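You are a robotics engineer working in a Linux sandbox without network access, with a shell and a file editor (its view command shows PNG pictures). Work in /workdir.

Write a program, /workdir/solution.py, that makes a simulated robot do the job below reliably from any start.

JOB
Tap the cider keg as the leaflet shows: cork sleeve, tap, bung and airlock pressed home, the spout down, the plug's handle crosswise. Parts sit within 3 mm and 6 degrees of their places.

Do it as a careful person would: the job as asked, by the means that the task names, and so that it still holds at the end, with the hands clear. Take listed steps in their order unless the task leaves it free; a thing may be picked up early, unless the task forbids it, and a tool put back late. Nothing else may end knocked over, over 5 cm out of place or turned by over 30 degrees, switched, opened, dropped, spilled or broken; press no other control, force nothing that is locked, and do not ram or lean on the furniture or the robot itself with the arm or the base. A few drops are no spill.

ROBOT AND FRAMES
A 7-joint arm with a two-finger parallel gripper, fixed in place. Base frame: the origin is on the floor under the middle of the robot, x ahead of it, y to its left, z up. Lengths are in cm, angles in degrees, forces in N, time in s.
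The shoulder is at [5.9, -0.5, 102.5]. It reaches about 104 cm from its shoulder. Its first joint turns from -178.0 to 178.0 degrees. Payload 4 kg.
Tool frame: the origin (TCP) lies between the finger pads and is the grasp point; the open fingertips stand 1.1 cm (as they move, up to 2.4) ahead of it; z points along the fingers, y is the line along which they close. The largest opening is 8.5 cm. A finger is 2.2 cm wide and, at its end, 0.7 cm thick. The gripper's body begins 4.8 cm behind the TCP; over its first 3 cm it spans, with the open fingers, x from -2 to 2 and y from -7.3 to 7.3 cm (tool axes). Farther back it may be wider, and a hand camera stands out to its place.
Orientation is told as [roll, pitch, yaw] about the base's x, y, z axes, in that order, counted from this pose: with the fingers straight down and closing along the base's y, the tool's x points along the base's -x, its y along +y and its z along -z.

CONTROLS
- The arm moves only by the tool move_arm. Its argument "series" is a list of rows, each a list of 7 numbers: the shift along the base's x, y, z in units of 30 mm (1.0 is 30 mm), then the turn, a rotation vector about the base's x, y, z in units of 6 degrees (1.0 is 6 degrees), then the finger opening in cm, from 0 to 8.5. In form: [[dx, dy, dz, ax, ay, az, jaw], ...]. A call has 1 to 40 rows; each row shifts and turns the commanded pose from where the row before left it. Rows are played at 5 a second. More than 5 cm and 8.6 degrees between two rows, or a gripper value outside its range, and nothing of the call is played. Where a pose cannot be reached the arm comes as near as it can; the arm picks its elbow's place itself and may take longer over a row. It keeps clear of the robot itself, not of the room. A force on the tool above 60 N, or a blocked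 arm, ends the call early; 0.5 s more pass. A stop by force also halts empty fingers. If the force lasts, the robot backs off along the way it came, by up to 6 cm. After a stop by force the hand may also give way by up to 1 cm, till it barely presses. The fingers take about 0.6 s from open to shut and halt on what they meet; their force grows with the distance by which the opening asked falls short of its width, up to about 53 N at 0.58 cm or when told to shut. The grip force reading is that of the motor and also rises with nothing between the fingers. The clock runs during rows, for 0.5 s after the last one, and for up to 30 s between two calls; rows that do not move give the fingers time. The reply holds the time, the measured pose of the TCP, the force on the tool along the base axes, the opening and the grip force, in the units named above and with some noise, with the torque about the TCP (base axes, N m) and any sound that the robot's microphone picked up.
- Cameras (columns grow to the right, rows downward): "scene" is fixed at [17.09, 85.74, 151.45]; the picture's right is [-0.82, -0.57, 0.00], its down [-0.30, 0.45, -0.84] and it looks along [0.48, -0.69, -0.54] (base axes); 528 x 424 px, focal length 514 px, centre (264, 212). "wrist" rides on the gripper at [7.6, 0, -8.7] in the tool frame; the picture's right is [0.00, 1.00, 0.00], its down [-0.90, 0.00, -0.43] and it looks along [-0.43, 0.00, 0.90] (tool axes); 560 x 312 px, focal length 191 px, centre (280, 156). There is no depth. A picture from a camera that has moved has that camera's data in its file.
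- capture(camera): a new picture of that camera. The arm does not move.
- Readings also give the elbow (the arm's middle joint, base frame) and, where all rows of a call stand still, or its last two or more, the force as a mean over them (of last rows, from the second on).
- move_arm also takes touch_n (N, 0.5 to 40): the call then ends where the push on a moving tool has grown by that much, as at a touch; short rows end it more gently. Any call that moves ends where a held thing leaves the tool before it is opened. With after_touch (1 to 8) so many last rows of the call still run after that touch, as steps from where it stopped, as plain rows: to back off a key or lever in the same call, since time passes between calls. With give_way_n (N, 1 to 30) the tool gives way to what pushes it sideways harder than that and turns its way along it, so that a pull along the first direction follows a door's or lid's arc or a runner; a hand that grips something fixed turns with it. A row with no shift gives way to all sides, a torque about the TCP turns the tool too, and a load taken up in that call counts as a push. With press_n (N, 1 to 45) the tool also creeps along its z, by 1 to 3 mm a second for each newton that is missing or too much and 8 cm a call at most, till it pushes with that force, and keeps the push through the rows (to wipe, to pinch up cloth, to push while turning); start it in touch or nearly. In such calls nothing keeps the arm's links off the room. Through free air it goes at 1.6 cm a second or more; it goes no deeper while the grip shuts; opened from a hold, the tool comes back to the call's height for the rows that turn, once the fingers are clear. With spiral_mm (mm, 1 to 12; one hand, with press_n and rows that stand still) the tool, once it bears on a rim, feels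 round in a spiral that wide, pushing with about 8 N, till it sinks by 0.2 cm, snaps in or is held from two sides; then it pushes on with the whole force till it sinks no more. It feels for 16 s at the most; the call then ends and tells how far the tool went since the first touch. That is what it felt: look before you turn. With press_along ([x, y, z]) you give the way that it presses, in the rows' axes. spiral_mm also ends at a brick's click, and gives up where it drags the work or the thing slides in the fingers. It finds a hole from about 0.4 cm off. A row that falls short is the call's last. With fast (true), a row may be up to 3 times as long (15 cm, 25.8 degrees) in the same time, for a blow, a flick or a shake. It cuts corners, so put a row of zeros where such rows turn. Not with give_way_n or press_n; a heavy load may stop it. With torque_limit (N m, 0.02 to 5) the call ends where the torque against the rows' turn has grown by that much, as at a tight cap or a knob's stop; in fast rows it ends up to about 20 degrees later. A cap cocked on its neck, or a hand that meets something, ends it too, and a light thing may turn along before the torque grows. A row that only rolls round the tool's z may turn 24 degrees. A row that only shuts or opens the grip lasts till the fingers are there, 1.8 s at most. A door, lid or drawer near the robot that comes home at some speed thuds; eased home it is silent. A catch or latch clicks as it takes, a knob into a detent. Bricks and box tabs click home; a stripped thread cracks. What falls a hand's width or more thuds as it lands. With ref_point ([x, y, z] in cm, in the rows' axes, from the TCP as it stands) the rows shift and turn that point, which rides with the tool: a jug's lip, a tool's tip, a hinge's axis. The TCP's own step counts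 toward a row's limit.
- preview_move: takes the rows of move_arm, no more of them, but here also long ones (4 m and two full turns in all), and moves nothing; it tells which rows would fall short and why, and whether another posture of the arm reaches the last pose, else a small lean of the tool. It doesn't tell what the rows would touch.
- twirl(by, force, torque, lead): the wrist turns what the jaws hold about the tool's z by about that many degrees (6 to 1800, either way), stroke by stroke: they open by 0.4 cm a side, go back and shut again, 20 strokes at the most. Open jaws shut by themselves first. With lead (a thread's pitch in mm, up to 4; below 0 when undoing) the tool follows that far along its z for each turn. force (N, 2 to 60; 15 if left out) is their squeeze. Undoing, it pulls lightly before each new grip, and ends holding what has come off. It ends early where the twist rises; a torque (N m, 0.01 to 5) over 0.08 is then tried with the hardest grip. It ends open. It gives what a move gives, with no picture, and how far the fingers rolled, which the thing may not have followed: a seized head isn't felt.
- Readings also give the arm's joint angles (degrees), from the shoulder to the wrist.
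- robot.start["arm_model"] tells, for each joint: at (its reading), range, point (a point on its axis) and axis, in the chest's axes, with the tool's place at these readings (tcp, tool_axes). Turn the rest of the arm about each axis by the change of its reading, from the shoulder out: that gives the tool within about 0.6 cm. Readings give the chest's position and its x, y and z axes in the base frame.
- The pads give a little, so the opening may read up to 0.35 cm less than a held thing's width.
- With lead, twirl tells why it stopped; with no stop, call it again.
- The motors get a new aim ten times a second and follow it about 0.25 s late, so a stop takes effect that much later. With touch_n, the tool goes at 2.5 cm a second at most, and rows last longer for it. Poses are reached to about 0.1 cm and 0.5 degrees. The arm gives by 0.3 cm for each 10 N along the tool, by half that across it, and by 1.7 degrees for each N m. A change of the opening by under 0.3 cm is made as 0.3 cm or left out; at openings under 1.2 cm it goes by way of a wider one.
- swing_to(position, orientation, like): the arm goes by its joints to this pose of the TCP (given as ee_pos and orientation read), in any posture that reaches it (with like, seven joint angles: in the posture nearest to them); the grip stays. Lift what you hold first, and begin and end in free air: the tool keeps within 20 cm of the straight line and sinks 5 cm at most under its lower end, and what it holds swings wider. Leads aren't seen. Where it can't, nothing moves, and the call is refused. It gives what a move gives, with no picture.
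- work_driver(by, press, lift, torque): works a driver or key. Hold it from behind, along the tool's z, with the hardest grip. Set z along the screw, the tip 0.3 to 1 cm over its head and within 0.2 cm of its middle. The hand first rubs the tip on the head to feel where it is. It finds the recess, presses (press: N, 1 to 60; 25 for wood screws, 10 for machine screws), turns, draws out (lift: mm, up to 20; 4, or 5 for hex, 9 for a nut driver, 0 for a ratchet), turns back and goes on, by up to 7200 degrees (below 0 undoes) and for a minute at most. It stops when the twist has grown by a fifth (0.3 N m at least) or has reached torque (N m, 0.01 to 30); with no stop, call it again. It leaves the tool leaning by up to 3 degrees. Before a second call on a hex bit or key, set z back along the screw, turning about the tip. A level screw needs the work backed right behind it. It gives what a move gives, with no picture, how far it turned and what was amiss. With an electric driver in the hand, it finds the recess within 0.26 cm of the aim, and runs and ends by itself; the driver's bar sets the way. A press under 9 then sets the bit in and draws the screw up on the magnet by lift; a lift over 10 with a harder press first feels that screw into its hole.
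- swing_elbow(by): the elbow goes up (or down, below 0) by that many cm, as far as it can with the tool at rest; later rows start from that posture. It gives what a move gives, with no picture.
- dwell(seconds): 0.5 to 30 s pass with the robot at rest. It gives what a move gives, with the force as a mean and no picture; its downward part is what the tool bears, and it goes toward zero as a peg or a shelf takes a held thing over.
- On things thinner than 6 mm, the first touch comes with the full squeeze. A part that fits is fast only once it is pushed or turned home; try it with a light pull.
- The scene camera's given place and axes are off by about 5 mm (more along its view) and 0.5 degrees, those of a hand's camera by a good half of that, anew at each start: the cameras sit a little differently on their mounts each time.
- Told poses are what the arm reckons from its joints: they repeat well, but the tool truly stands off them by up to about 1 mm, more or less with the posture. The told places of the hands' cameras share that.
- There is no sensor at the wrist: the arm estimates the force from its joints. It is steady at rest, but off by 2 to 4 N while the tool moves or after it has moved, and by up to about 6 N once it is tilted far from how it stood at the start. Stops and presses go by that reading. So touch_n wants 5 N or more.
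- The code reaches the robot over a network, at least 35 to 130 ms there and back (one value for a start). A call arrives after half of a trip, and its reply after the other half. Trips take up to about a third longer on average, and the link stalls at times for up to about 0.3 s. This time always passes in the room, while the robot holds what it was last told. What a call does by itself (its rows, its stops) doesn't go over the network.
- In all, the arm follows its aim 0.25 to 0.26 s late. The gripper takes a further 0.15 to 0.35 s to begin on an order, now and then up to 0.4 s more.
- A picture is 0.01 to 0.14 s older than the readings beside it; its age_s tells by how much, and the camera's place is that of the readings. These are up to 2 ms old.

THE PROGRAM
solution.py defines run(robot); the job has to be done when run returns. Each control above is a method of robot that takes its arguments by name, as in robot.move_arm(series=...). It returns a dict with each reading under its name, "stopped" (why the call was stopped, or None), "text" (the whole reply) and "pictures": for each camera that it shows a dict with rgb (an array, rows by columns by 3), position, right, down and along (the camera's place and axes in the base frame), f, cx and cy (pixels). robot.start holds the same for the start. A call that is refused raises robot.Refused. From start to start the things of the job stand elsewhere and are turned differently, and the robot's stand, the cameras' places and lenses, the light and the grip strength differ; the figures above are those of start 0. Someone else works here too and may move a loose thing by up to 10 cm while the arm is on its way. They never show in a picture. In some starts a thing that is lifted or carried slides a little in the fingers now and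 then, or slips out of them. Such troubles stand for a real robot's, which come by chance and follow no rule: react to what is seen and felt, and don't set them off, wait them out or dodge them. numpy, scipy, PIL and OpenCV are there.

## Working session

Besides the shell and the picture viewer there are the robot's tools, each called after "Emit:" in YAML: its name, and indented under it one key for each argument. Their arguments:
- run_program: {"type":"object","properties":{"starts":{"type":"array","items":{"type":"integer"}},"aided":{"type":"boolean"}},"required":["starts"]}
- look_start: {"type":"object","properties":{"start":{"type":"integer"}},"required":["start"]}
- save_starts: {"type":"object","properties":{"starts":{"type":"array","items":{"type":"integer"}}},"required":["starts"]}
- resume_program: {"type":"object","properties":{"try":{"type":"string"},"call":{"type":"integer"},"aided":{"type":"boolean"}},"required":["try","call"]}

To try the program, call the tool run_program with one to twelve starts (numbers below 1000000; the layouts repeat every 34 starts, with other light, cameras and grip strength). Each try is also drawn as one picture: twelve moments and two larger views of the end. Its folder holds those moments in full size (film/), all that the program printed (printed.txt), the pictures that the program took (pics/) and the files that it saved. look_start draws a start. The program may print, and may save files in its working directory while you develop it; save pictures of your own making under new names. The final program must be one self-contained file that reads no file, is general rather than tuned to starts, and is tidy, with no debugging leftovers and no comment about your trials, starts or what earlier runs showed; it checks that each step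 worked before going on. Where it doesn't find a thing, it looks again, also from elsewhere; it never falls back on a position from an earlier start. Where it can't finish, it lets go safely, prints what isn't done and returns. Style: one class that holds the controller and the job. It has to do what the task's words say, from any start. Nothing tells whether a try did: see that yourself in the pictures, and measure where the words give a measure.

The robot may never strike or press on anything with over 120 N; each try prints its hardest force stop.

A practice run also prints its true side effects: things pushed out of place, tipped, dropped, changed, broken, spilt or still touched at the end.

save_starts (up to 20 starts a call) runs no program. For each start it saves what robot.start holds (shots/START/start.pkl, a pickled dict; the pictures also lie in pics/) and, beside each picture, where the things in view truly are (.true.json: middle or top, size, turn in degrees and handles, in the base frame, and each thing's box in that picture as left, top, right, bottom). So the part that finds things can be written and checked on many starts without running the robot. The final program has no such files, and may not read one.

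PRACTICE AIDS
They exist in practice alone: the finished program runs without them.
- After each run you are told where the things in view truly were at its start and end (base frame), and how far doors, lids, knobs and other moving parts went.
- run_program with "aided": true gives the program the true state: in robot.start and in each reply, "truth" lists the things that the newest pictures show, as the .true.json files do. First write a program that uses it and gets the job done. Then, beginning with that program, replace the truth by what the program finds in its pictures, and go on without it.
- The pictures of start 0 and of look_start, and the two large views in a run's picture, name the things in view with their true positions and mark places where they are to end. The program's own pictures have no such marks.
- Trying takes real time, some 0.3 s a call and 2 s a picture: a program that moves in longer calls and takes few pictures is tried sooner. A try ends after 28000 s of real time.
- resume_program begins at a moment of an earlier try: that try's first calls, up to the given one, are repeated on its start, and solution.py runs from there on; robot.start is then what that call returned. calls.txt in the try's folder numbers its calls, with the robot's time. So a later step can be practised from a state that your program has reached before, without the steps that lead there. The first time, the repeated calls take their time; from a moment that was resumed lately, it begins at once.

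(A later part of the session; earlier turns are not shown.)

```bash
cd /workdir && cat src/b_vision.py src/c_arm.py
```

```text
# ---------------------------------------------------------------- pictures

def colour_maps(rgb):
    """For each material, how surely each pixel shows it (-1 to 1), judged against the green table top."""
    logs = np.log(cv2.GaussianBlur(rgb.astype(np.float32), (0, 0), 0.6) + 6)
    red, light, blue = logs[..., 0] - logs[..., 1], logs[..., 1], logs[..., 2] - logs[..., 1]
    greenness = np.where((red < 0.2) & (light > 3.8), -np.maximum(red - 0.1, blue) - red - blue, -1)
    table = greenness >= np.percentile(greenness, 92)
    for _ in range(4):
        middle = [np.median(channel[table]) for channel in (red, blue, light)]
        distance = np.hypot(red - middle[0], blue - middle[1]) + (light <= 3.8)
        table = distance <= max(0.07, distance.min())
    red, blue, light = red - middle[0], blue - middle[1], light - middle[2]

    def all_of(*tests):
        return np.clip(np.minimum.reduce(tests), -1, 1).astype(np.float32)

    green = all_of((0.11 - np.abs(red)) / 0.04, (0.15 - np.abs(blue)) / 0.05, (0.16 - red - blue) / 0.06,
                   (light + 1.2) / 0.2)
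    return {
        "table": green,
        "paper": -green,
        "wood": all_of((red - 0.17) / 0.06, (0.95 - red) / 0.2, (red - blue - 0.25) / 0.1, (light + 1.4) / 0.3),
        "walnut": all_of((red - 0.2) / 0.08, (red - blue - 0.15) / 0.1, (-0.35 - light) / 0.2),
        "white": all_of((red + blue - 0.13) / 0.06, (0.35 - red) / 0.1, (blue - 0.02) / 0.05, (light + 0.7) / 0.2),
        "red": all_of((red - 0.75) / 0.15, (blue + 0.1) / 0.15),
        "blue": all_of((blue - red - 0.13) / 0.08, (-0.4 - light) / 0.2),
    }


def new_view(camera, picture, tool, jaw):
    axes = facing(np.array(picture["along"], float), np.array(picture["down"], float))
    rgb = np.asarray(picture["rgb"])
    return Record(camera=camera, told=shift(picture["position"]) @ axes, f=picture["f"], size=rgb.shape[1::-1],
                  centre=np.array([picture["cx"], picture["cy"]]) - 0.5, colours=colour_maps(rgb),
                  tones=cv2.GaussianBlur(np.sqrt(rgb.astype(np.float32) * 128), (0, 0), 0.6), tool=tool,
                  hand=finger_solids(jaw) + [PALM] + (WRIST if camera == "scene" else []))


def project(view, points):
    """Pixels of points in the camera's frame; what is behind the camera lands outside the picture."""
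    ahead = points[..., 2:] > 0.5
    return np.where(ahead, points[..., :2] / np.where(ahead, points[..., 2:], 1) * view.f + view.centre, -1e3)


def sample(image, pixels, method=cv2.INTER_LINEAR):
    pixels = pixels.astype(np.float32)
    return cv2.remap(image, pixels[..., 0], pixels[..., 1], method)


def blocked(body, place, eye, points, grow):
    """Which points a solid, grown by so much, hides from the eye."""
    local = inverse(place)
    eye, planes = apply(local, eye), body.planes
    rate = (apply(local, points) - eye) @ planes[:, :3].T
    with np.errstate(divide="ignore", invalid="ignore"):
        crossing = (grow - planes[:, 3] - planes[:, :3] @ eye) / rate
    enter, leave = np.where(rate < 0, crossing, -9).max(1), np.where(rate > 0, crossing, 9).min(1)
    return (enter < leave) & (enter < 1) & (leave > 0)


def may_hide(body, place, eye, spot):
    """Whether a solid lies on the eye's side of a spot."""
    planes = body.planes @ inverse(place)
    parting = planes[(planes @ np.r_[spot, 1]).argmax()]
    return parting @ np.r_[eye, 1] < 0


def silhouette(view, eye, placed_solids):
    """The pixels that these solids cover."""
    mask = np.zeros(view.size[::-1], np.uint8)
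    along = np.linspace(0, 1, 12)[:, None, None]
    for body, place in placed_solids:
        points = apply(inverse(eye) @ place, np.vstack(along * body.edges[:, 0] + (1 - along) * body.edges[:, 1]))
        pixels = project(view, points[points[:, 2] > 1])
        if len(pixels) > 2:
            cv2.fillConvexPoly(mask, cv2.convexHull(np.round(pixels).astype(np.int32)), 1)
    return cv2.dilate(mask, np.ones((3, 3), np.uint8)) > 0


# ---------------------------------------------------------------- finding shapes by their colour

def stencils(shape, turns, sight):
    """A square of probe points across a line of sight, and for each colour and turn of the shape the
    weights that compare the probes inside its outline with those just outside."""
    across = facing(sight, Y + 0.37 * X)[:3, :2]
    cells = 26 if shape.radius < 20 else 40
    cell = 2.5 * shape.radius / cells
    probes = (grid(np.arange(cells), np.arange(cells))[:, ::-1] - (cells - 1) / 2) * cell @ across.T
    colours = sorted({body.colour for body in shape.painted if body.colour})
    weights = {colour: np.zeros((len(turns), cells * cells), np.float32) for colour in colours}
    for k, turn in enumerate(turns[:, :3, :3]):
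        paint = np.zeros((cells, cells), np.uint8)
        turned = [((body.corners - shape.middle) @ turn.T, body.colour) for body in shape.painted]
        for corners, colour in sorted(turned, key=lambda item: -(item[0] @ sight).max()):
            flat = corners @ across / (1 + corners @ sight / (sight @ sight))[:, None] / cell + (cells - 1) / 2
            flat -= 0.5 * unit(flat - flat.mean(0))
            cv2.fillConvexPoly(paint, cv2.convexHull(np.round(flat * 16).astype(np.int32)),
                               colours.index(colour) + 1 if colour else 9, shift=4)
        for number, colour in enumerate(colours, 1):
            inside = (paint == number).astype(np.uint8)
            around = (cv2.dilate(inside, np.ones((5, 5), np.uint8)) > inside) & (paint != 9)
            weights[colour][k] = (inside / max(inside.sum(), 25) - around / max(around.sum(), 25)).ravel()
    return probes, {colour: w / (2 * len(colours)) for colour, w in weights.items()}


def colour_match(shape, turns, middles, sights):
    """How well (-1 to 1) the shape shows for each turn and each place of its middle. A sight is a view,
    its camera's pose and the mask of the pixels that count."""
    score, counted = 0, 0.3
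    for view, eye, valid in sights:
        probes, weights = stencils(shape, turns, middles.mean(0) - eye[:3, 3])
        local = inverse(eye)
        pixels = project(view, apply(local, middles)[:, None] + probes @ local[:3, :3].T)
        seen = sample(valid, pixels)
        for colour, weight in weights.items():
            score = score + weight @ (sample(view.colours[colour], pixels) * seen).T
            counted = counted + np.abs(weight) @ seen.T
    return score / counted


def colour_peaks(colour, size, places, sights, count):
    """The places at which the views agree best on a patch of this colour and size."""
    total, counted = np.zeros(len(places)), 0.5
    for view, eye, valid in sights:
        points = apply(inverse(eye), places)
        blur = max(1.0, 0.25 * size * view.f / np.median(norm(points)))
        maps = cv2.GaussianBlur(np.dstack([(view.colours[colour] + 1) / 2 * valid, valid]), (0, 0), blur)
        found = np.vstack([sample(maps, pixels[None])[0] for pixels in np.array_split(project(view, points), 8)])
        total, counted = total + found[:, 0], counted + found[:, 1]
    strength, peaks = total / counted, []
    while len(peaks) < count and strength.max() > 0.15:
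        peaks.append(places[strength.argmax()])
        strength[norm(places[:, :2] - peaks[-1][:2]) < 0.75 * size] = 0
    return peaks


# ---------------------------------------------------------------- fitting shapes to edges

def contour(shape, eye, gap):
    """Points, about this angle apart, on the lines of a shape that an eye in its frame sees, and their tangents."""
    lines, on_solid = [], 0
    for body in shape.solids:
        left, right = (planes[:, :3] @ eye + planes[:, 3] > 0 for planes in (body.left, body.right))
        lines.append(body.edges[(left != right) | (left & right & body.sharp)])
        on_solid += len(lines[-1])
    for segments, normals in shape.marks:
        lines.append(segments[(unit(eye - segments[:, 0]) * normals).sum(1) > 0.25])
    start, end = np.vstack(lines).swapaxes(0, 1)
    lengths = norm(unit(start - eye) - unit(end - eye)) / gap
    reached = np.cumsum(lengths)
    steps = np.arange(0.5, reached[-1])
    line = np.searchsorted(reached, steps)
    points = end[line] + ((reached[line] - steps) / lengths[line])[:, None] * (start - end)[line]
    visible = np.ones(len(points), bool)
    for body in shape.solids:
        visible &= (line >= on_solid) | ~blocked(body, np.eye(4), eye, points, -0.04)
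    return points[visible], unit(end - start)[line][visible]


def nearest_edges(view, pixels, normals, reach):
    """How far along its normal each pixel is from an edge of the picture, and how clear that edge is (0 to 1)."""
    steps = np.arange(-reach - 1.5, reach + 1.6, 0.5)
    line = pixels[:, None] + steps[:, None] * normals[:, None]
    aside = (normals[:, ::-1] * (1, -1))[:, None]
    tones = sum(sample(view.tones, line + k * aside, cv2.INTER_CUBIC) for k in (-1, 0, 1)) / 3
    slope = norm(tones[:, 2:] - tones[:, :-2])
    before, here, after, steps = slope[:, :-2], slope[:, 1:-1], slope[:, 2:], steps[2:-2]
    merit = np.where((here >= after) & (here > before), np.minimum(here, 40) * np.exp(-1.4 * (steps / reach) ** 2), 0)
    best = np.arange(len(merit)), merit.argmax(1)
    before, here, after = before[best], here[best], after[best]
    offset = steps[best[1]] + np.clip(0.25 * (before - after) / np.minimum(before - 2 * here + after, -1e-6), -0.5, 0.5)
    return offset, np.clip((here - 4) / 16, 0, 1) * (merit[best] > 0)


def edge_errors(view, eye, name, places, reach):
    """Compares a thing's lines with a picture's edges: the errors in pixels, their weights, and how they
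    change with a small motion of the thing (in its frame) and of the camera (in its frame)."""
    shape, relative = MODELS[name], inverse(eye) @ places[name]
    points, tangents = contour(shape, inverse(relative)[:3, 3], (2.5 if name in PARTS else 5) / view.f)
    pixels = project(view, apply(relative, points))
    keep = ((pixels > reach + 3) & (pixels < np.array(view.size) - reach - 4)).all(1)
    others = [(body, place, 0.05) for other, place in places.items() if other != name for body in MODELS[other].bulk]
    for body, place, grow in others + [(body, view.tool, 0.15) for body in view.hand]:
        if keep.any():
            keep[keep] = ~blocked(body, place, eye[:3, 3], apply(places[name], points[keep]), grow)
    if keep.sum() < 3:
        return None
    points, pixels = points[keep], pixels[keep]
    seen = apply(relative, points)
    across = np.cross(seen, tangents[keep] @ relative[:3, :3].T)
    across /= np.maximum(norm(across[:, :2]), 1e-9)[:, None]
    offset, weight = nearest_edges(view, pixels, across[:, :2], reach)
    gain = across * view.f / seen[:, 2:]
    own = gain @ relative[:3, :3]
    return Record(offset=offset, weight=weight, pixels=pixels,
                  by_thing=np.hstack([own, np.cross(points - shape.middle, own)]),
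                  by_camera=-np.hstack([gain, np.cross(seen, gain)]))


def fit_edges(views, places, mounts, slack, reaches):
    """Moves things and camera mounts till the things' lines lie on the pictures' edges.

    slack gives, for each thing or camera to be fitted, a 6 x n matrix of the motions that are likely.
    Returns the new places and mounts, and for each thing the share of its lines that found an edge."""
    start, now = {**places, **mounts}, {**places, **mounts}
    ends = np.cumsum([0] + [motions.shape[1] for motions in slack.values()])
    columns = {name: slice(a, b) for name, a, b in zip(slack, ends, ends[1:])}
    amounts, support = np.zeros(ends[-1]), {}
    for reach in reaches:
        rows, errors, weights, owners = [np.zeros((0, ends[-1]))], [[]], [[]], []
        for view, name in product(views, [name for name in slack if name in places]):
            found = edge_errors(view, view.told @ now[view.camera], name, {key: now[key] for key in places}, reach)
            if found:
                rows.append(np.zeros((len(found.offset), ends[-1])))
                rows[-1][:, columns[name]] = found.by_thing @ slack[name]
                if view.camera in slack:
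                    rows[-1][:, columns[view.camera]] = found.by_camera @ slack[view.camera]
                errors.append(found.offset)
                weights.append(found.weight)
                owners += [name] * len(found.offset)
        rows, errors, weights = np.vstack(rows), np.concatenate(errors), np.concatenate(weights)
        step = np.zeros(ends[-1])
        for _ in range(8):
            trust = weights / (1 + ((errors - rows @ step) / (0.25 * reach)) ** 2) / (0.4 * reach) ** 2
            step = np.linalg.solve(rows.T * trust @ rows + np.eye(ends[-1]), rows.T @ (trust * errors) - amounts)
        amounts += step
        hits = np.minimum(2 * weights, 1) * (np.abs(errors - rows @ step) < 0.9)
        for name, motions in slack.items():
            middle = MODELS[name].middle if name in places else np.zeros(3)
            now[name] = start[name] @ shift(middle) @ twist(motions @ amounts[columns[name]]) @ shift(-middle)
            mine = [owner == name for owner in owners]
            support[name] = hits[mine].sum() / (sum(mine) + 5)
    return {name: now[name] for name in places}, {name: now[name] for name in mounts}, support


def freedom(shifts, turns, axes=np.eye(3)):
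    """Likely motions: so many cm along, and so many degrees about, each of the axes."""
    return np.kron(np.eye(2), axes) * np.r_[np.broadcast_to(shifts, 3), np.broadcast_to(turns, 3) * DEG]


# ---------------------------------------------------------------- the arm

def read_pose(reading):
    turn = Rotation.from_euler("xyz", reading["orientation"], degrees=True).as_matrix()
    return pose(turn @ FINGERS_DOWN, reading["ee_pos"])


def arm_model(start):
    told = start["arm_model"]
    chest = pose(np.transpose(start["chest axes"]), start["chest position"])
    arm = Record(zero=np.radians(told["at"]), limits=np.radians(told["range"]), points=apply(chest, told["point"]),
                 axes=unit(np.array(told["axis"]) @ chest[:3, :3].T),
                 tool=chest @ pose(np.transpose(told["tool_axes"]), told["tcp"]))
    (arm.tool,), (arm.points,), (arm.axes,) = forward(arm, np.zeros((1, 7)))
    arm.zero = np.zeros(7)
    arm.shoulder = np.r_[arm.points[0, :2], arm.points[1, 2]]
    arm.upper, arm.fore, arm.hand = np.diff([*arm.points[[1, 3, 5], 2], arm.tool[2, 3]])
    arm.signs = np.sign(arm.axes @ (Y + Z))
    return arm


def forward(arm, joints):
    """For each row of joint angles the tool's pose, and a point on each joint's axis and its direction."""
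    carried, points, axes = pose(at=np.zeros((len(joints), 3))), [], []
    for point, axis, angles in zip(arm.points, arm.axes, (joints - arm.zero).T):
        points.append(apply(carried, [point])[:, 0])
        axes.append(carried[:, :3, :3] @ axis)
        carried = carried @ shift(point) @ spin(axis, angles) @ shift(-point)
    return carried @ arm.tool, np.stack(points, 1), np.stack(axes, 1)


def converge(arm, joints, goals, turning=1.0):
    """Moves each row of joint angles as little as it can towards its goal, within the joints' ranges."""
    weights = np.r_[np.full(3, 1 / 30), np.full(3, turning)]
    for _ in range(10):
        tools, points, axes = forward(arm, joints)
        error = np.hstack([(goals - tools)[:, :3, 3], turn_between(tools, goals)]) * weights
        rates = np.dstack([np.cross(axes, tools[:, None, :3, 3] - points), axes]) * weights
        step = rates @ np.linalg.solve(rates.swapaxes(1, 2) @ rates + 0.002 * np.eye(6), error[..., None])
        joints = np.clip(joints + np.clip(step[..., 0], -0.3, 0.3), *(arm.limits + (3 * DEG, -3 * DEG)).T)
    return joints


def ball_joint(turns, other_way):
    """The three angles, about z, y and z, that make up each turn."""
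    side = -1 if other_way else 1
    return np.stack([np.arctan2(side * turns[..., 1, 2], side * turns[..., 0, 2]),
                     side * np.arccos(np.clip(turns[..., 2, 2], -1, 1)),
                     np.arctan2(side * turns[..., 2, 1], -side * turns[..., 2, 0])], -1)


def postures(arm, tools):
    """For each pose of the tool the joint angles of a fixed set of postures, and how awkward each one is."""
    swivels = np.arange(-75, 76, 15) * DEG
    reach = tools[:, :3, 3] - arm.hand * tools[:, :3, 2] - arm.shoulder
    length, ahead = norm(reach), unit(reach)[:, None]
    bend = np.arccos(np.clip((length ** 2 - arm.upper ** 2 - arm.fore ** 2) / (2 * arm.upper * arm.fore), -1, 1))
    rise = np.arctan2(arm.fore * np.sin(bend), arm.upper + arm.fore * np.cos(bend))[:, None, None]
    above = unit(Z - ahead * ahead[..., 2:])
    out = np.cos(swivels)[:, None] * above + np.sin(swivels)[:, None] * np.cross(ahead, above)
    upper = facing(np.cos(rise) * ahead + np.sin(rise) * out, np.cross(out, ahead))[..., :3, :3]
    wrist = (upper @ spin(Y, bend)[:, None, :3, :3]).swapaxes(2, 3) @ (tools[:, None, :3, :3] @ arm.tool[:3, :3].T)
    elbow = np.broadcast_to(bend[:, None, None], upper.shape[:2] + (1,))
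    joints = np.hstack([np.dstack([ball_joint(upper, back), elbow, ball_joint(wrist, flipped)])
                        for back, flipped in product((False, True), repeat=2)]) * arm.signs
    margins = np.minimum(joints - arm.limits[:, 0], arm.limits[:, 1] - joints) / DEG
    tight = np.maximum(0, 1 - margins / (25, 15, 25, 20, 25, 15, 25))
    awkward = (3 * tight ** 2).sum(2) + np.tile(swivels, 4) ** 2 + np.maximum(0, 1 - np.abs(joints[..., 5]) / 0.35)
    from_mast = norm(arm.shoulder[:2] + arm.upper * upper[..., :2, 2] - MAST)
    usable = (margins > 5).all(2) & (joints[..., 3] > 14 * DEG) & np.tile(from_mast > 15, 4)
    return joints, np.where(usable, awkward, np.inf)


def postures_along(arm, legs):
    """Like postures, for tools that go through several poses (legs, tools, 4, 4) in one posture.
    Gives the joint angles at the first pose."""
    joints, awkward = zip(*(postures(arm, tools) for tools in legs))
    jumps = np.abs(np.array(joints) - joints[0]).max((0, 3))
    return joints[0], np.where(jumps < 60 * DEG, np.max(awkward, 0) + 0.5 * jumps, np.inf)


def travel(start, goal):
    return 0.25 * np.abs(goal - start).max(-1) + 0.05 * np.abs(goal - start).sum(-1)


# ---------------------------------------------------------------- keeping clear

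BODY_POINTS = np.vstack([skin(body, 1.8) for body in [PALM] + WRIST])


@lru_cache(maxsize=None)
def finger_points(jaw):
    return np.vstack([skin(body, 0.6 if k < 2 else 1.1) for k, body in enumerate(finger_solids(jaw))])


def hand_points(jaw):
    return np.vstack([finger_points(round(jaw, 1)), BODY_POINTS])


def obstacle(body, place):
    corners = apply(place, body.corners)
    return Record(planes=body.planes @ inverse(place), low=corners.min(0), high=corners.max(0))


def clearance(points, obstacles, enough, floor=TABLE):
    """For each set of points (sets, points, 3) its least distance from the table and the obstacles, up to enough."""
    gaps = np.minimum(points[..., 2].min(1) - floor, enough)
    low, high = points.min(1), points.max(1)
    for thing in obstacles:
        sets = np.nonzero((gaps > -0.2) & ((high > thing.low - enough) & (low < thing.high + enough)).all(1))[0]
        near = points[sets]
        which, point = np.nonzero(((near > thing.low - enough) & (near < thing.high + enough)).all(2))
        distances = (near[which, point] @ thing.planes[:, :3].T + thing.planes[:, 3]).max(1)
        np.minimum.at(gaps, sets[which], distances)
    return gaps
```

```bash
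cd /workdir && cat src/e_class.py dbg_rec.py /tmp/lib.py /tmp/t_scene.py
```

```text
class KegTapper:
    """The controller and the job. A step that fails raises RuntimeError, and is tried again after a new look."""

    def __init__(self, robot):
        self.robot = robot
        self.arm = arm_model(robot.start)
        self.stand = [obstacle(solid(lathe((6.5, 60), (6.5, 109), sides=12)), shift(self.arm.shoulder * (1, 1, 0))),
                      obstacle(solid(lathe((4, 60), (4, 200), sides=8)), shift((*MAST, 0)))]
        self.random = np.random.default_rng(0)
        self.mounts = {"scene": np.eye(4), "wrist": np.eye(4)}
        self.places = {}
        self.views = []
        self.seated = []
        self.held = self.in_hand = None
        self.jaw = robot.start["grip_width"]
        self.read(robot.start)

    # ------------------------------------------------------------ moving

    def read(self, reply):
        self.tool, self.joints = read_pose(reply), np.radians(reply["joint angles"])
        self.width = reply["grip_width"]
        self.force = np.array(reply.get("mean force") or reply["wrist_force"])
        self.heard = str(reply.get("heard") or "")
        if self.held:
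            self.places[self.held] = self.tool @ self.in_hand
            self.check_grip()
        return reply["stopped"]

    def check_grip(self):
        pass

    def obstacles(self, without=()):
        return [obstacle(body, place) for name, place in self.places.items() if name not in without
                for body in MODELS[name].bulk]

    def moving_points(self):
        """Points all over the hand and what it holds, in the tool's frame."""
        load = [apply(self.in_hand, MODELS[self.held].skin)] if self.held else []
        return np.vstack([hand_points(self.width)] + load)

    def way_is_clear(self, way, obstacles):
        """Whether straight joint moves through these postures keep clear; nearer the ends they may come closer."""
        shares = np.linspace(0, 1, 7, endpoint=False)[:, None]
        joints = np.vstack([a + shares * (b - a) for a, b in zip(way, way[1:])] + [way[-1]])
        tools, pivots, _ = forward(self.arm, joints)
        points = apply(tools, self.moving_points())
        gaps = clearance(points, obstacles + self.stand, 2.0)
        needed = np.minimum(*(gaps[end] - 0.15 + 0.15 * norm(points - points[end]).min(1) for end in (0, -1)))
        links = np.concatenate([pivots[:, [3]] + share * (pivots[:, [5]] - pivots[:, [3]])
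                                for share in np.linspace(0, 1, 5)], 1)
        return (gaps >= np.minimum(needed, 1.8)).all() and (clearance(links, obstacles + self.stand[1:], 8.0) > 7).all()

    def ways_to(self, goal):
        """Clear chains of postures to the goal, in which the TCP rises, goes straight across and sinks."""
        obstacles = self.obstacles(without=[self.held])
        ends = forward(self.arm, np.array([self.joints, goal]))[0]
        count = 2 + int(np.abs(goal - self.joints).max() / (35 * DEG) + norm(ends[1, :3, 3] - ends[0, :3, 3]) / 25)
        shares = np.linspace(0, 1, count)[:, None]
        even = self.joints + shares * (goal - self.joints)
        turns = forward(self.arm, even)[0][:, :3, :3]
        for attempt in range(60):
            corners = ends[:, :3, 3] - (attempt >= 8) * self.random.uniform(0, 8, (2, 1)) * ends[:, :3, 2]
            corners += (attempt >= 16) * self.random.normal(0, 5, (2, 3)) * (1, 1, 0)
            corners[:, 2] = np.maximum(corners[:, 2], TABLE + 8 + 5.5 * (attempt % 8))
            spots = corners[0] + shares * (corners[1] - corners[0])
            way = [self.joints]
            for joints in [*converge(self.arm, even, pose(turns, spots), turning=0.1), goal]:
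                if np.abs(joints - way[-1]).max() > 1 * DEG:
                    way.append(joints)
            if np.abs(np.diff(way, axis=0)).max(initial=0) < 70 * DEG and self.way_is_clear(way, obstacles):
                yield way[1:]

    def swing(self, tool, joints):
        """Brings the tool through free air to a pose, in the posture nearest to the given joint angles."""
        goal = converge(self.arm, joints[None], tool[None])[0]
        for _ in range(4):
            way = next(self.ways_to(goal), None)
            if way is None:
                break
            try:
                for joints in way:
                    stop = forward(self.arm, joints[None])[0][0]
                    angles = Rotation.from_matrix(stop[:3, :3] @ FINGERS_DOWN).as_euler("xyz", degrees=True)
                    stopped = self.read(self.robot.swing_to(position=stop[:3, 3].tolist(), orientation=angles.tolist(),
                                                            like=np.degrees(joints).tolist()))
                    if stopped:
                        raise RuntimeError(f"the arm was stopped on its way ({stopped})")
                return
            except self.robot.Refused as refusal:
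                print("refused", refusal)
                continue
        raise RuntimeError("there is no clear way for the arm")

    # ------------------------------------------------------------ looking

    def picture(self, camera):
        return new_view(camera, self.robot.capture(camera=camera)["pictures"][camera], self.tool, self.width)

    def look_at(self, spot, side, distance=28.0):
        """Takes a picture of a spot with the hand's camera, from as near to this side of it as the arm can."""
        azimuth, elevation, farther, roll = grid(circle(12), np.arange(20, 90, 13) * DEG, (-4, 0, 7), circle(12)).T
        sides = np.cos(elevation)[:, None] * heading(azimuth) + np.sin(elevation)[:, None] * Z
        tools = (shift(spot + (distance + farther)[:, None] * sides) @ facing(-sides, Z) @ spin(Z, roll)
                 @ spin(X, -12 * DEG) @ inverse(CAMERA))
        joints, costs = postures(self.arm, tools)
        costs += travel(self.joints, joints) + (6 * norm(sides - unit(side)) + 0.08 * np.abs(farther)
                                                + 4 * (1 + tools[:, 2, 2]))[:, None]
        points, obstacles = self.moving_points(), self.obstacles(without=[self.held]) + self.stand
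        for k in np.argsort(costs.min(1))[:np.isfinite(costs).any(1).sum()]:
            if clearance(apply(tools[[k]], points), obstacles, 4.0)[0] > 3:
                self.swing(tools[k], joints[k, costs[k].argmin()])
                return self.picture("wrist")
        raise RuntimeError("the camera cannot be brought there")

    def eye(self, view):
        return view.told @ self.mounts[view.camera]

    def sights(self, views, name, spot=None):
        """The views, each with its camera's pose and the pixels in which the named thing could be told at the spot."""
        sights = []
        for view in views:
            eye = self.eye(view)
            covering = [(body, view.tool) for body in view.hand]
            for other, place in self.places.items():
                for body in MODELS[other].solids if other != name else ():
                    if other != "board" or spot is not None and may_hide(body, place, eye[:3, 3], spot):
                        covering.append((body, place))
            sights.append((view, eye, (~silhouette(view, eye, covering)).astype(np.float32)))
        return sights

    def refine(self, name, place, views, slack, reaches):
        """Fits a thing to the pictures' edges from this pose on; gives the pose and how well it shows there (0 to 1)."""
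        places, _, support = fit_edges(views, {**self.places, name: place}, self.mounts, {name: slack}, reaches)
        middle = apply(places[name], [MODELS[name].middle])
        colour = colour_match(MODELS[name], places[name][None], middle, self.sights(views, name, middle[0]))
        return places[name], (support[name] + colour.item()) / 2

    def search_fixture(self, name, views, area):
        """The pose and the sureness of the keg, the board or the leaflet, whose middle lies over the area."""
        shape = MODELS[name]
        sights = self.sights(views, name)
        offsets = grid(*[np.linspace(-0.45, 0.45, 15) * shape.radius] * 2, (0,))
        guesses = []
        for peak in colour_peaks(shape.solids[0].colour, shape.radius, area + (TABLE + shape.middle[2]) * Z, sights, 20):
            away = np.arctan2(*(peak - self.arm.shoulder)[1::-1])
            turns = spin(Z, circle(24) if name == "board" else away + np.linspace(-80, 80, 17) * DEG)
            scores = colour_match(shape, turns, peak + offsets, sights)
            for k in np.argsort(-scores.max(1))[:5]:
                guesses.append((scores[k].max(), shift(peak + offsets[scores[k].argmax()]) @ turns[k] @ shift(-shape.middle)))
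        guesses.sort(key=lambda guess: -guess[0])
        fits = [self.refine(name, place, views, freedom((3, 3, 0), (0, 0, 15)), (10, 7, 5, 3, 2)) for _, place in guesses[:8]]
        return max(fits, key=lambda fit: fit[1], default=(None, 0))


import pickle, time
RECORD = []
def _picture(self, camera):
    reply = self.robot.capture(camera=camera)
    RECORD.append(dict(camera=camera, picture=dict(reply["pictures"][camera]), tool=self.tool, width=self.width, truth=reply.get("truth"), joints=self.joints))
    return new_view(camera, reply["pictures"][camera], self.tool, self.width)
KegTapper.picture = _picture
def run(robot):
    np.set_printoptions(precision=2, suppress=True, linewidth=200)
    k = KegTapper(robot)
    for c in ("scene", "wrist"):
        RECORD.append(dict(camera=c, picture=dict(robot.start["pictures"][c]), tool=k.tool, width=k.width, truth=robot.start.get("truth"), joints=k.joints))
    v = new_view("scene", robot.start["pictures"]["scene"], k.tool, k.width)
    area = grid(np.arange(10, 110, 1.5), np.arange(-100, 100, 1.5), [0]); d = norm(area[:, :2] - [6, 0]); area = area[(d > 28) & (d < 110)]
    for name in FIXTURES:
        k.places[name], q = k.search_fixture(name, [v], area); print(name, k.places[name][:3, 3], q)
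    B, K = k.places["board"], k.places["keg"]
    az = np.arctan2(*(k.arm.shoulder - B[:3, 3])[1::-1]); kaz = np.arctan2(-K[1, 0], -K[0, 0])
    try:
        for spot, a, el, dist in ((apply(B, (0, 4, 2)), az - 60 * DEG, 60, 28), (apply(B, (6, 0, 2)), az + np.pi, 70, 28), (apply(B, (0, -6, 2)), az + 60 * DEG, 60, 28), (apply(K, (-8, 0, 12)), kaz - 20 * DEG, 45, 24)):
            t0 = time.time()
            k.look_at(spot, heading(a) + np.tan(el * DEG) * Z, dist)
            print("look", k.tool[:3, 3], k.tool[:3, 2], np.degrees(k.joints), "%.1f" % (time.time() - t0))
    except RuntimeError as e:
        print("FAILED", e)
    k.picture("scene")
    pickle.dump(dict(start={a: b for a, b in robot.start.items() if a != "pictures"}, shots=RECORD), open("rec.pkl", "wb"))
import glob,pickle,json,time,sys
src=''.join(open(f).read() for f in sorted(glob.glob('/workdir/src/[a-y]_*.py')))
open('/tmp/main.py','w').write(src)
sys.path.insert(0,'/tmp')
from main import *
np.set_printoptions(precision=2,suppress=True,linewidth=200)
def start(n): return pickle.load(open(f'/workdir/shots/{n}/start.pkl','rb'))
def toolpose(o): return pose(Rotation.from_euler('xyz',o['orientation'],degrees=True).as_matrix()@FINGERS_DOWN,o['ee_pos'])
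def flat(T): return np.r_[T[:3,3],np.degrees(np.arctan2(T[1,0],T[0,0]))]
def drawfit(view,rgb,places,mounts,k=2,names=None):
    im=cv2.resize(rgb,None,fx=k,fy=k,interpolation=cv2.INTER_CUBIC)
    for name in names or places:
        f=edge_errors(view,view.told@mounts[view.camera],name,places,1.5)
        if f:
            for p,o,w in zip(f.pixels,f.offset,f.weight): cv2.circle(im,tuple(np.round((p+.5)*k-.5).astype(int)),1,(0,255,255) if abs(o)<.9 and w>.3 else (255,0,255),-1)
    return im
def sheet(ims,out,cols):
    ims=list(ims)
    while len(ims)%cols: ims.append(ims[0]*0)
    cv2.imwrite(out,np.vstack([np.hstack(ims[j:j+cols]) for j in range(0,len(ims),cols)])[...,::-1])
from lib import *
ims=[]
for n in range(34):
    s=start(n); t0=time.time()
    k=KegTapper(Record(start=s))
    v=new_view('scene',s['pictures']['scene'],k.tool,8.5); w=new_view('wrist',s['pictures']['wrist'],k.tool,8.5)
    area=grid(np.arange(-20,110,1.5),np.arange(-100,100,1.5),[0]); d=norm(area[:,:2]-[6,0]); area=area[(d>28)&(d<110)&(area[:,0]>10)]
    out=[]
    for name in FIXTURES:
        T,q=k.search_fixture(name,[v,w] if len(sys.argv)>1 else [v],area); k.places[name]=T
        out.append(f"{name} {flat(T)} {q:.2f}")
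    print(n,'%.1f'%(time.time()-t0),' | '.join(out))
    ims.append(cv2.resize(drawfit(v,s['pictures']['scene']['rgb'],k.places,k.mounts,1),(330,265),interpolation=cv2.INTER_AREA))
sheet(ims,'/tmp/o.png',6)
```

Emit:
run_program:
  starts: [46,47,48,49,50,51,52,53,54,55,56,57]
  aided: true

```text
start 46: the program ran to its end; ended at 35 s after 22 calls; force stops 0; side effects: none; picture: runs/011_start46/film.png
truly, at the start (base frame, cm): tap plug middle [28.1, 55.2, 76.5], turned 47.0 degrees; cork sleeve middle [36.7, 54.0, 76.4], turned -90.0 degrees; wooden tap middle [37.5, 44.0, 78.1], turned -90.0 degrees; wooden bung middle [50.3, 47.1, 75.7], turned 70.0 degrees; white airlock middle [38.0, 61.9, 75.6], turned 174.0 degrees
truly, at the end (base frame, cm): tap plug middle [28.1, 55.2, 76.5], turned 47.0 degrees; cork sleeve middle [36.7, 54.0, 76.4], turned -90.0 degrees; wooden tap middle [37.5, 44.0, 78.1], turned -90.0 degrees; wooden bung middle [50.3, 47.1, 75.7], turned 70.0 degrees; white airlock middle [38.0, 61.9, 75.6], turned 174.0 degrees; fittings board middle [39.0, 48.0, 75.7], turned -90.0 degrees
keg [50.36 23.52 74.  ] 0.7421315640442131
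board [40.08 48.53 74.  ] 0.6279793462179003
leaflet [63.23 63.38 74.  ] 0.6525803040713072
look [35.53 52.56 94.01] [ 0.3  -0.   -0.95] [ 68.9  40.    0.1  70.8  18.1  64.1 104. ] 4.4
look [48.94 48.08 94.36] [-0.15 -0.04 -0.99] [ 45.8  62.4   0.1  22.3  -5.  103.   42.4] 3.7
look [42.3  38.57 94.  ] [-0.15  0.26 -0.95] [ 36.8  33.1   0.7  83.8 -20.3  62.6 -86.7] 6.5
look [35.63 24.29 99.14] [ 0.52 -0.17 -0.84] [ 61.8  10.   -3.7 116.8  41.3  56.6  32.8] 7.2

start 47: the program ran to its end; ended at 31 s after 20 calls; force stops 0; side effects: none; picture: runs/011_start47/film.png
truly, at the start (base frame, cm): tap plug middle [56.6, 32.2, 76.5], turned -155.0 degrees; cork sleeve middle [37.5, 46.0, 76.4], turned -96.0 degrees; wooden tap middle [37.2, 36.0, 78.1], turned -96.0 degrees; wooden bung middle [28.6, 31.3, 75.7], turned 45.0 degrees; white airlock middle [39.1, 51.5, 75.6], turned -17.0 degrees
truly, at the end (base frame, cm): tap plug middle [56.6, 32.2, 76.5], turned -155.0 degrees; cork sleeve middle [37.5, 46.0, 76.4], turned -96.0 degrees; wooden tap middle [37.2, 36.0, 78.1], turned -96.0 degrees; wooden bung middle [28.6, 31.3, 75.7], turned 45.0 degrees; white airlock middle [39.1, 51.5, 75.6], turned -17.0 degrees; fittings board middle [39.1, 39.8, 75.7], turned -96.0 degrees
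keg [49.43 18.13 74.  ] 0.726506095379591
board [39.01 39.79 74.  ] 0.5943776704082193
leaflet [64.96 63.54 74.  ] 0.6948285608790641
look [34.9  43.72 93.99] [ 0.3  -0.01 -0.95] [ 67.1  29.5   2.1  90.1  18.4  54.7 104.5] 3.6
look [47.89 38.8  94.35] [-0.16 -0.04 -0.99] [40.4 46.9 -0.2 54.8 -3.9 86.6 48.8] 3.7
look [ 42.48  26.74 100.06] [-0.15  0.26 -0.95] [ 24.7  22.4   0.6  89.6 -18.7  70.9 -77.2] 7.0
look [34.73 18.92 99.07] [ 0.52 -0.16 -0.84] [ 58.6   3.3  -3.3 124.8  42.   53.4  34.6] 5.7

start 48: the program ran to its end; ended at 23 s after 17 calls; force stops 0; side effects: none; picture: runs/011_start48/film.png
truly, at the start (base frame, cm): tap plug middle [48.6, 13.5, 76.5], turned 16.0 degrees; cork sleeve middle [39.5, 32.9, 76.4], turned -50.0 degrees; wooden tap middle [46.5, 25.8, 78.1], turned -50.0 degrees; wooden bung middle [58.3, 24.3, 75.7], turned 71.0 degrees; white airlock middle [35.4, 40.4, 75.6], turned -179.0 degrees; fittings board middle [45.1, 29.8, 75.7], turned -50.0 degrees
truly, at the end (base frame, cm): tap plug middle [48.6, 13.5, 76.5], turned 16.0 degrees; cork sleeve middle [39.5, 32.9, 76.4], turned -50.0 degrees; wooden tap middle [46.5, 25.8, 78.1], turned -50.0 degrees; wooden bung middle [58.3, 24.3, 75.7], turned 71.0 degrees; white airlock middle [35.4, 40.4, 75.6], turned -179.0 degrees; fittings board middle [45.1, 29.8, 75.7], turned -50.0 degrees
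keg [71.29 18.93 74.  ] 0.7371945648937297
board [44.69 29.26 74.  ] 0.6454390523525384
leaflet [68.02 56.2  74.  ] 0.6167697886772016
look [39.04 37.27 93.65] [ 0.23 -0.27 -0.94] [ 60.4  35.4   0.4  81.4  20.1  71.5 110. ] 3.2
look [54.17 30.47 93.72] [-0.27  0.08 -0.96] [ 26.   50.   -1.1  51.2 -10.   90.8  62.2] 3.3
look [43.91 17.85 92.65] [ 0.2   0.4  -0.89] [ 10.2  14.6   0.9 122.3 -41.4  33.7  -9.8] 4.2
look [58.97 12.42 99.15] [ 0.52  0.16 -0.84] [ 43.8  18.8  42.4 109.5 -40.7  28.7 -97.8] 5.0

start 49: the program ran to its end; ended at 26 s after 16 calls; force stops 0; side effects: none; picture: runs/011_start49/film.png
truly, at the start (base frame, cm): tap plug middle [75.3, 4.9, 76.5], turned 93.0 degrees; cork sleeve middle [49.4, 4.3, 76.4], turned -92.0 degrees; wooden tap middle [49.8, -5.8, 78.1], turned -92.0 degrees; wooden bung middle [69.1, -4.4, 75.7], turned -140.0 degrees; white airlock middle [66.3, -15.8, 75.6], turned -137.0 degrees
truly, at the end (base frame, cm): tap plug middle [75.3, 4.9, 76.5], turned 93.0 degrees; cork sleeve middle [49.4, 4.3, 76.4], turned -92.0 degrees; wooden tap middle [49.8, -5.8, 78.1], turned -92.0 degrees; wooden bung middle [69.1, -4.4, 75.7], turned -140.0 degrees; white airlock middle [66.3, -15.8, 75.6], turned -137.0 degrees; fittings board middle [51.5, -1.8, 75.7], turned -92.0 degrees
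keg [ 63.93 -26.25  74.  ] 0.6720508705316619
board [50.97 -1.29 74.  ] 0.6205071512233005
leaflet [79.68  8.83 74.  ] 0.6032805822112344
look [50.89  8.47 93.6 ] [ 0.06 -0.34 -0.94] [ 23.3  28.9  -0.6  93.1  22.3  64.7 113.4] 3.1
look [59.95 -6.13 93.72] [-0.19  0.2  -0.96] [-11.8  46.9   0.2  57.5  -9.4  89.2  71.2] 2.8
look [ 43.34 -10.89  92.63] [ 0.38  0.24 -0.89] [-35.5  14.    0.6 123.1 -40.8  40.2   3.9] 4.0
look [ 51.89 -20.93  99.08] [ 0.4  -0.37 -0.84] [ -18.9   13.    -3.6  113.1 -146.   -28.   -13.7] 6.6

start 50: the program ran to its end; ended at 35 s after 22 calls; force stops 0; side effects: none; picture: runs/011_start50/film.png
truly, at the start (base frame, cm): tap plug middle [46.0, 69.2, 76.5], turned 58.0 degrees; cork sleeve middle [43.3, 58.0, 76.4], turned -85.0 degrees; wooden tap middle [45.0, 48.1, 78.1], turned -85.0 degrees; wooden bung middle [32.5, 55.7, 75.7], turned 141.0 degrees; white airlock middle [63.6, 51.5, 75.6], turned 94.0 degrees
truly, at the end (base frame, cm): tap plug middle [46.0, 69.2, 76.5], turned 58.0 degrees; cork sleeve middle [43.3, 58.0, 76.4], turned -85.0 degrees; wooden tap middle [45.0, 48.1, 78.1], turned -85.0 degrees; wooden bung middle [32.5, 55.7, 75.7], turned 141.0 degrees; white airlock middle [63.6, 51.5, 75.6], turned 94.0 degrees; fittings board middle [46.2, 52.2, 75.7], turned -85.0 degrees
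keg [54.11 27.53 74.  ] 0.7317145661752027
board [45.72 51.66 74.  ] 0.6858817991111186
leaflet [71.38 57.34 74.  ] 0.554562018593637
look [40.77 55.66 94.04] [ 0.3  -0.   -0.95] [ 64.8  47.   -1.4  57.1  18.3  69.5 108.8] 3.9
look [52.51 48.18 94.07] [-0.04  0.16 -0.99] [42.3 52.2  0.7 44.4 -9.1 79.2 49.3] 3.7
look [48.62 41.72 94.01] [-0.15  0.27 -0.95] [ 35.3  42.2   0.3  66.7 -19.1  70.5 -88.7] 7.3
look [39.36 28.35 99.17] [ 0.52 -0.17 -0.84] [ 59.7  16.3  -3.3 108.   40.7  57.3  36.7] 7.9

start 51: the program ran to its end; ended at 38 s after 23 calls; force stops 0; side effects: none; picture: runs/011_start51/film.png
truly, at the start (base frame, cm): tap plug middle [42.3, 56.9, 76.5], turned 91.0 degrees; cork sleeve middle [38.5, 42.5, 76.4], turned -94.0 degrees; wooden tap middle [38.5, 32.5, 78.1], turned -94.0 degrees; wooden bung middle [55.4, 38.9, 75.7], turned 165.0 degrees; white airlock middle [51.9, 50.1, 75.6], turned -44.0 degrees
truly, at the end (base frame, cm): tap plug middle [42.3, 56.9, 76.5], turned 91.0 degrees; cork sleeve middle [38.5, 42.5, 76.4], turned -94.0 degrees; wooden tap middle [38.5, 32.5, 78.1], turned -94.0 degrees; wooden bung middle [55.4, 38.9, 75.7], turned 165.0 degrees; white airlock middle [51.9, 50.1, 75.6], turned -44.0 degrees; fittings board middle [40.3, 36.4, 75.7], turned -94.0 degrees
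keg [53.97 12.86 74.  ] 0.684532041131676
board [39.93 36.37 74.  ] 0.521745651874239
leaflet [71.87 49.84 74.  ] 0.4104811987583188
look [35.72 40.37 93.97] [ 0.3   0.   -0.95] [ 64.1  26.2   1.5  95.9  19.4  51.3 105.8] 3.8
look [48.8  35.5  94.28] [-0.15 -0.04 -0.99] [37.4 44.5 -0.1 59.6 -3.7 84.2 52.3] 3.8
look [44.43 27.28 93.69] [-0.26  0.23 -0.94] [  24.1   33.2    1.3   85.3  -19.9   71.8 -103.2] 7.1
look [40.99 15.62 99.65] [ 0.44 -0.25 -0.86] [  47.2    8.    -0.5  116.7 -142.3  -54.6  -99.9] 9.2

start 52: the program ran to its end; ended at 31 s after 19 calls; force stops 0; side effects: none; picture: runs/011_start52/film.png
truly, at the start (base frame, cm): tap plug middle [52.2, -7.6, 76.5], turned -80.0 degrees; cork sleeve middle [54.9, 19.7, 76.4], turned -89.0 degrees; wooden tap middle [55.8, 9.7, 78.1], turned -89.0 degrees; wooden bung middle [68.9, 26.4, 75.7], turned 80.0 degrees; white airlock middle [67.5, 5.0, 75.6], turned 164.0 degrees
truly, at the end (base frame, cm): tap plug middle [52.2, -7.6, 76.5], turned -80.0 degrees; cork sleeve middle [54.9, 19.7, 76.4], turned -89.0 degrees; wooden tap middle [55.8, 9.7, 78.1], turned -89.0 degrees; white airlock middle [67.5, 5.0, 75.6], turned 164.0 degrees; fittings board middle [57.3, 13.8, 75.7], turned -89.0 degrees
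keg [ 69.81 -12.26  74.  ] 0.7284836002145102
board [57.82 13.85 74.  ] 0.6773446249891315
leaflet [92.29 28.19 74.  ] 0.4745372806986173
look [55.52 21.82 93.94] [ 0.15 -0.26 -0.95] [32.9 36.8 -1.1 77.  19.5 68.6 78.5] 4.2
look [66.08 12.11 94.33] [-0.15  0.05 -0.99] [ 9.6 54.5  1.2 39.1 -5.  94.6 50.1] 2.3
look [55.17  2.66 93.63] [ 0.11  0.33 -0.94] [ -9.1  28.    0.6  94.6 -24.6  56.4 -38.6] 4.8
look [57.8  -6.72 99.17] [ 0.4  -0.37 -0.84] [   5.4   18.6   -1.6  104.6 -140.2  -41.2  -36.5] 9.0

start 53: the program ran to its end; ended at 2 s after 1 calls; force stops 0; side effects: none; picture: runs/011_start53/film.png
truly, at the start (base frame, cm): tap plug middle [28.5, 40.6, 76.5], turned -71.0 degrees; cork sleeve middle [45.2, 47.2, 76.4], turned -81.0 degrees; wooden tap middle [47.5, 37.5, 78.1], turned -81.0 degrees; wooden bung middle [62.6, 48.2, 75.7], turned -35.0 degrees; white airlock middle [58.7, 39.5, 75.6], turned -174.0 degrees
truly, at the end (base frame, cm): tap plug middle [28.5, 40.6, 76.5], turned -71.0 degrees; cork sleeve middle [45.2, 47.2, 76.4], turned -81.0 degrees; wooden tap middle [47.5, 37.5, 78.1], turned -81.0 degrees; wooden bung middle [62.6, 48.2, 75.7], turned -35.0 degrees; white airlock middle [58.7, 39.5, 75.6], turned -174.0 degrees
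keg [48.38 13.47 74.  ] 0.7551545416315397
board [49.28 44.47 74.  ] 0.4264948870639623
leaflet [69.34 47.79 74.  ] 0.6658606007695198
FAILED there is no clear way for the arm

start 54: the program ran to its end; ended at 38 s after 24 calls; force stops 0; side effects: none; picture: runs/011_start54/film.png
truly, at the start (base frame, cm): tap plug middle [52.2, 41.1, 76.5], turned -121.0 degrees; cork sleeve middle [36.1, 53.7, 76.4], turned -101.0 degrees; wooden tap middle [35.1, 43.7, 78.1], turned -101.0 degrees; wooden bung middle [41.3, 63.5, 75.7], turned 136.0 degrees; white airlock middle [25.5, 53.5, 75.6], turned -159.0 degrees
truly, at the end (base frame, cm): tap plug middle [52.2, 41.1, 76.5], turned -121.0 degrees; cork sleeve middle [36.1, 53.7, 76.4], turned -101.0 degrees; wooden tap middle [35.1, 43.7, 78.1], turned -101.0 degrees; wooden bung middle [41.3, 63.5, 75.7], turned 136.0 degrees; white airlock middle [25.5, 53.5, 75.6], turned -159.0 degrees; fittings board middle [37.3, 47.4, 75.7], turned -101.0 degrees
keg [48.8  24.03 74.  ] 0.6237866936872403
board [37.37 48.31 74.  ] 0.6059346802976747
leaflet [64.38 45.46 74.  ] 0.5778428112015579
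look [33.67 52.25 94.01] [ 0.3  -0.   -0.95] [ 81.6  39.2  20.3  74.2   4.1  61.3 111.9] 6.0
look [46.1  46.64 94.29] [-0.16 -0.04 -0.99] [46.5 54.4 -0.4 39.5 -4.8 93.8 42.2] 3.7
look [38.45 38.48 94.05] [-0.15  0.26 -0.95] [ 40.   29.4   1.4  90.3 -21.3  59.3 -87.9] 6.8
look [34.06 25.08 99.15] [ 0.52 -0.16 -0.84] [ 65.7  10.   -2.7 116.7  40.3  58.   30.9] 7.4

start 55: the program ran to its end; ended at 35 s after 22 calls; force stops 0; side effects: none; picture: runs/011_start55/film.png
truly, at the start (base frame, cm): tap plug middle [51.8, 33.9, 76.5], turned 127.0 degrees; cork sleeve middle [36.7, 49.0, 76.4], turned -90.0 degrees; wooden tap middle [37.5, 39.0, 78.1], turned -90.0 degrees; wooden bung middle [35.9, 29.6, 75.7], turned 4.0 degrees; white airlock middle [34.6, 58.5, 75.6], turned -142.0 degrees
truly, at the end (base frame, cm): tap plug middle [51.8, 33.9, 76.5], turned 127.0 degrees; cork sleeve middle [36.7, 49.0, 76.4], turned -90.0 degrees; wooden tap middle [37.5, 39.0, 78.1], turned -90.0 degrees; wooden bung middle [35.9, 29.6, 75.7], turned 4.0 degrees; white airlock middle [34.6, 58.5, 75.6], turned -142.0 degrees; fittings board middle [39.0, 43.0, 75.7], turned -90.0 degrees
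keg [49.92 17.92 74.  ] 0.7281701352733831
board [39.5  42.85 74.  ] 0.6817709904321483
leaflet [73.44 43.   74.  ] 0.605713946186006
look [34.99 46.91 93.98] [ 0.31 -0.01 -0.95] [ 84.1  34.5  27.6  84.8   0.8  55.5 117.5] 5.3
look [48.39 42.43 94.35] [-0.15 -0.04 -0.99] [42.4 51.6 -0.6 45.2 -3.9 91.1 46.4] 3.8
look [41.79 32.95 94.01] [-0.15  0.26 -0.95] [ 31.9  28.7   0.7  91.6 -20.6  60.7 -80.9] 6.4
look [35.2  18.69 99.2 ] [ 0.52 -0.17 -0.84] [ 56.4   3.4  -4.7 124.5  42.2  53.3  35.3] 6.3

start 56: the program ran to its end; ended at 29 s after 17 calls; force stops 0; side effects: none; picture: runs/011_start56/film.png
truly, at the start (base frame, cm): tap plug middle [31.9, 44.9, 76.5], turned 126.0 degrees; cork sleeve middle [34.0, 35.4, 76.4], turned -87.0 degrees; wooden tap middle [35.4, 25.4, 78.1], turned -87.0 degrees; wooden bung middle [51.8, 32.3, 75.7], turned -21.0 degrees; white airlock middle [46.2, 39.5, 75.6], turned -80.0 degrees
truly, at the end (base frame, cm): wooden tap middle [35.4, 25.4, 78.1], turned -87.0 degrees; wooden bung middle [51.8, 32.3, 75.7], turned -21.0 degrees; white airlock middle [46.2, 39.5, 75.6], turned -80.0 degrees; fittings board middle [36.7, 29.5, 75.7], turned -87.0 degrees
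keg [50.08  8.1  74.  ] 0.7016647697412051
board [37.27 29.48 74.  ] 0.6484457616295134
leaflet [68.95 24.44 74.  ] 0.509136705576968
look [33.12 35.7  93.99] [ 0.26 -0.15 -0.95] [64.4 25.7 -0.3 96.8 20.4 60.8 75. ] 3.3
look [45.54 28.06 94.38] [-0.15  0.04 -0.99] [30.6 33.1 -0.6 80.9 -6.6 72.3 30.1] 2.8
look [37.6  18.93 94.03] [ 0.    0.3  -0.95] [ 17.2  12.    0.7 117.8 -23.5  47.4 -90.8] 5.9
look [37.11 10.91 99.58] [ 0.44 -0.25 -0.86] [  39.9    0.3   -7.   125.4 -141.7  -53.4 -100.2] 7.4

start 57: the program ran to its end; ended at 32 s after 20 calls; force stops 0; side effects: none; picture: runs/011_start57/film.png
truly, at the start (base frame, cm): tap plug middle [59.0, 24.9, 76.5], turned -26.0 degrees; cork sleeve middle [34.2, 34.8, 76.4], turned -82.0 degrees; wooden tap middle [36.3, 25.0, 78.1], turned -82.0 degrees; wooden bung middle [28.9, 15.0, 75.8], turned -26.0 degrees; white airlock middle [55.7, 34.5, 75.6], turned -12.0 degrees; fittings board middle [37.3, 29.2, 75.7], turned -82.0 degrees
truly, at the end (base frame, cm): tap plug middle [59.0, 24.9, 76.5], turned -26.0 degrees; cork sleeve middle [34.2, 34.8, 76.4], turned -82.0 degrees; wooden tap middle [36.3, 25.0, 78.1], turned -82.0 degrees; wooden bung middle [28.9, 15.0, 75.8], turned -26.0 degrees; white airlock middle [55.7, 34.5, 75.6], turned -12.0 degrees; fittings board middle [37.3, 29.2, 75.7], turned -82.0 degrees
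keg [49.74  8.41 74.  ] 0.6730672496442611
board [37.69 29.58 74.  ] 0.6184117558287151
leaflet [71.29 47.61 74.  ] 0.6201867668689052
look [34.   38.49 93.63] [ 0.22 -0.26 -0.94] [ 64.5  33.9  -1.7  84.2  20.2  72.1 104.1] 3.2
look [48.49 27.8  93.68] [-0.27  0.08 -0.96] [ 25.6  40.6  -1.7  70.  -10.   81.6  63.8] 2.7
look [35.83 18.47 93.65] [ 0.11  0.33 -0.94] [ 19.3   6.5   2.2 127.  -27.7  37.6 -58. ] 8.3
look [36.8  11.3  99.66] [ 0.44 -0.26 -0.86] [  37.7    0.5  -10.4  125.1 -141.9  -54.2 -101.2] 7.3
```

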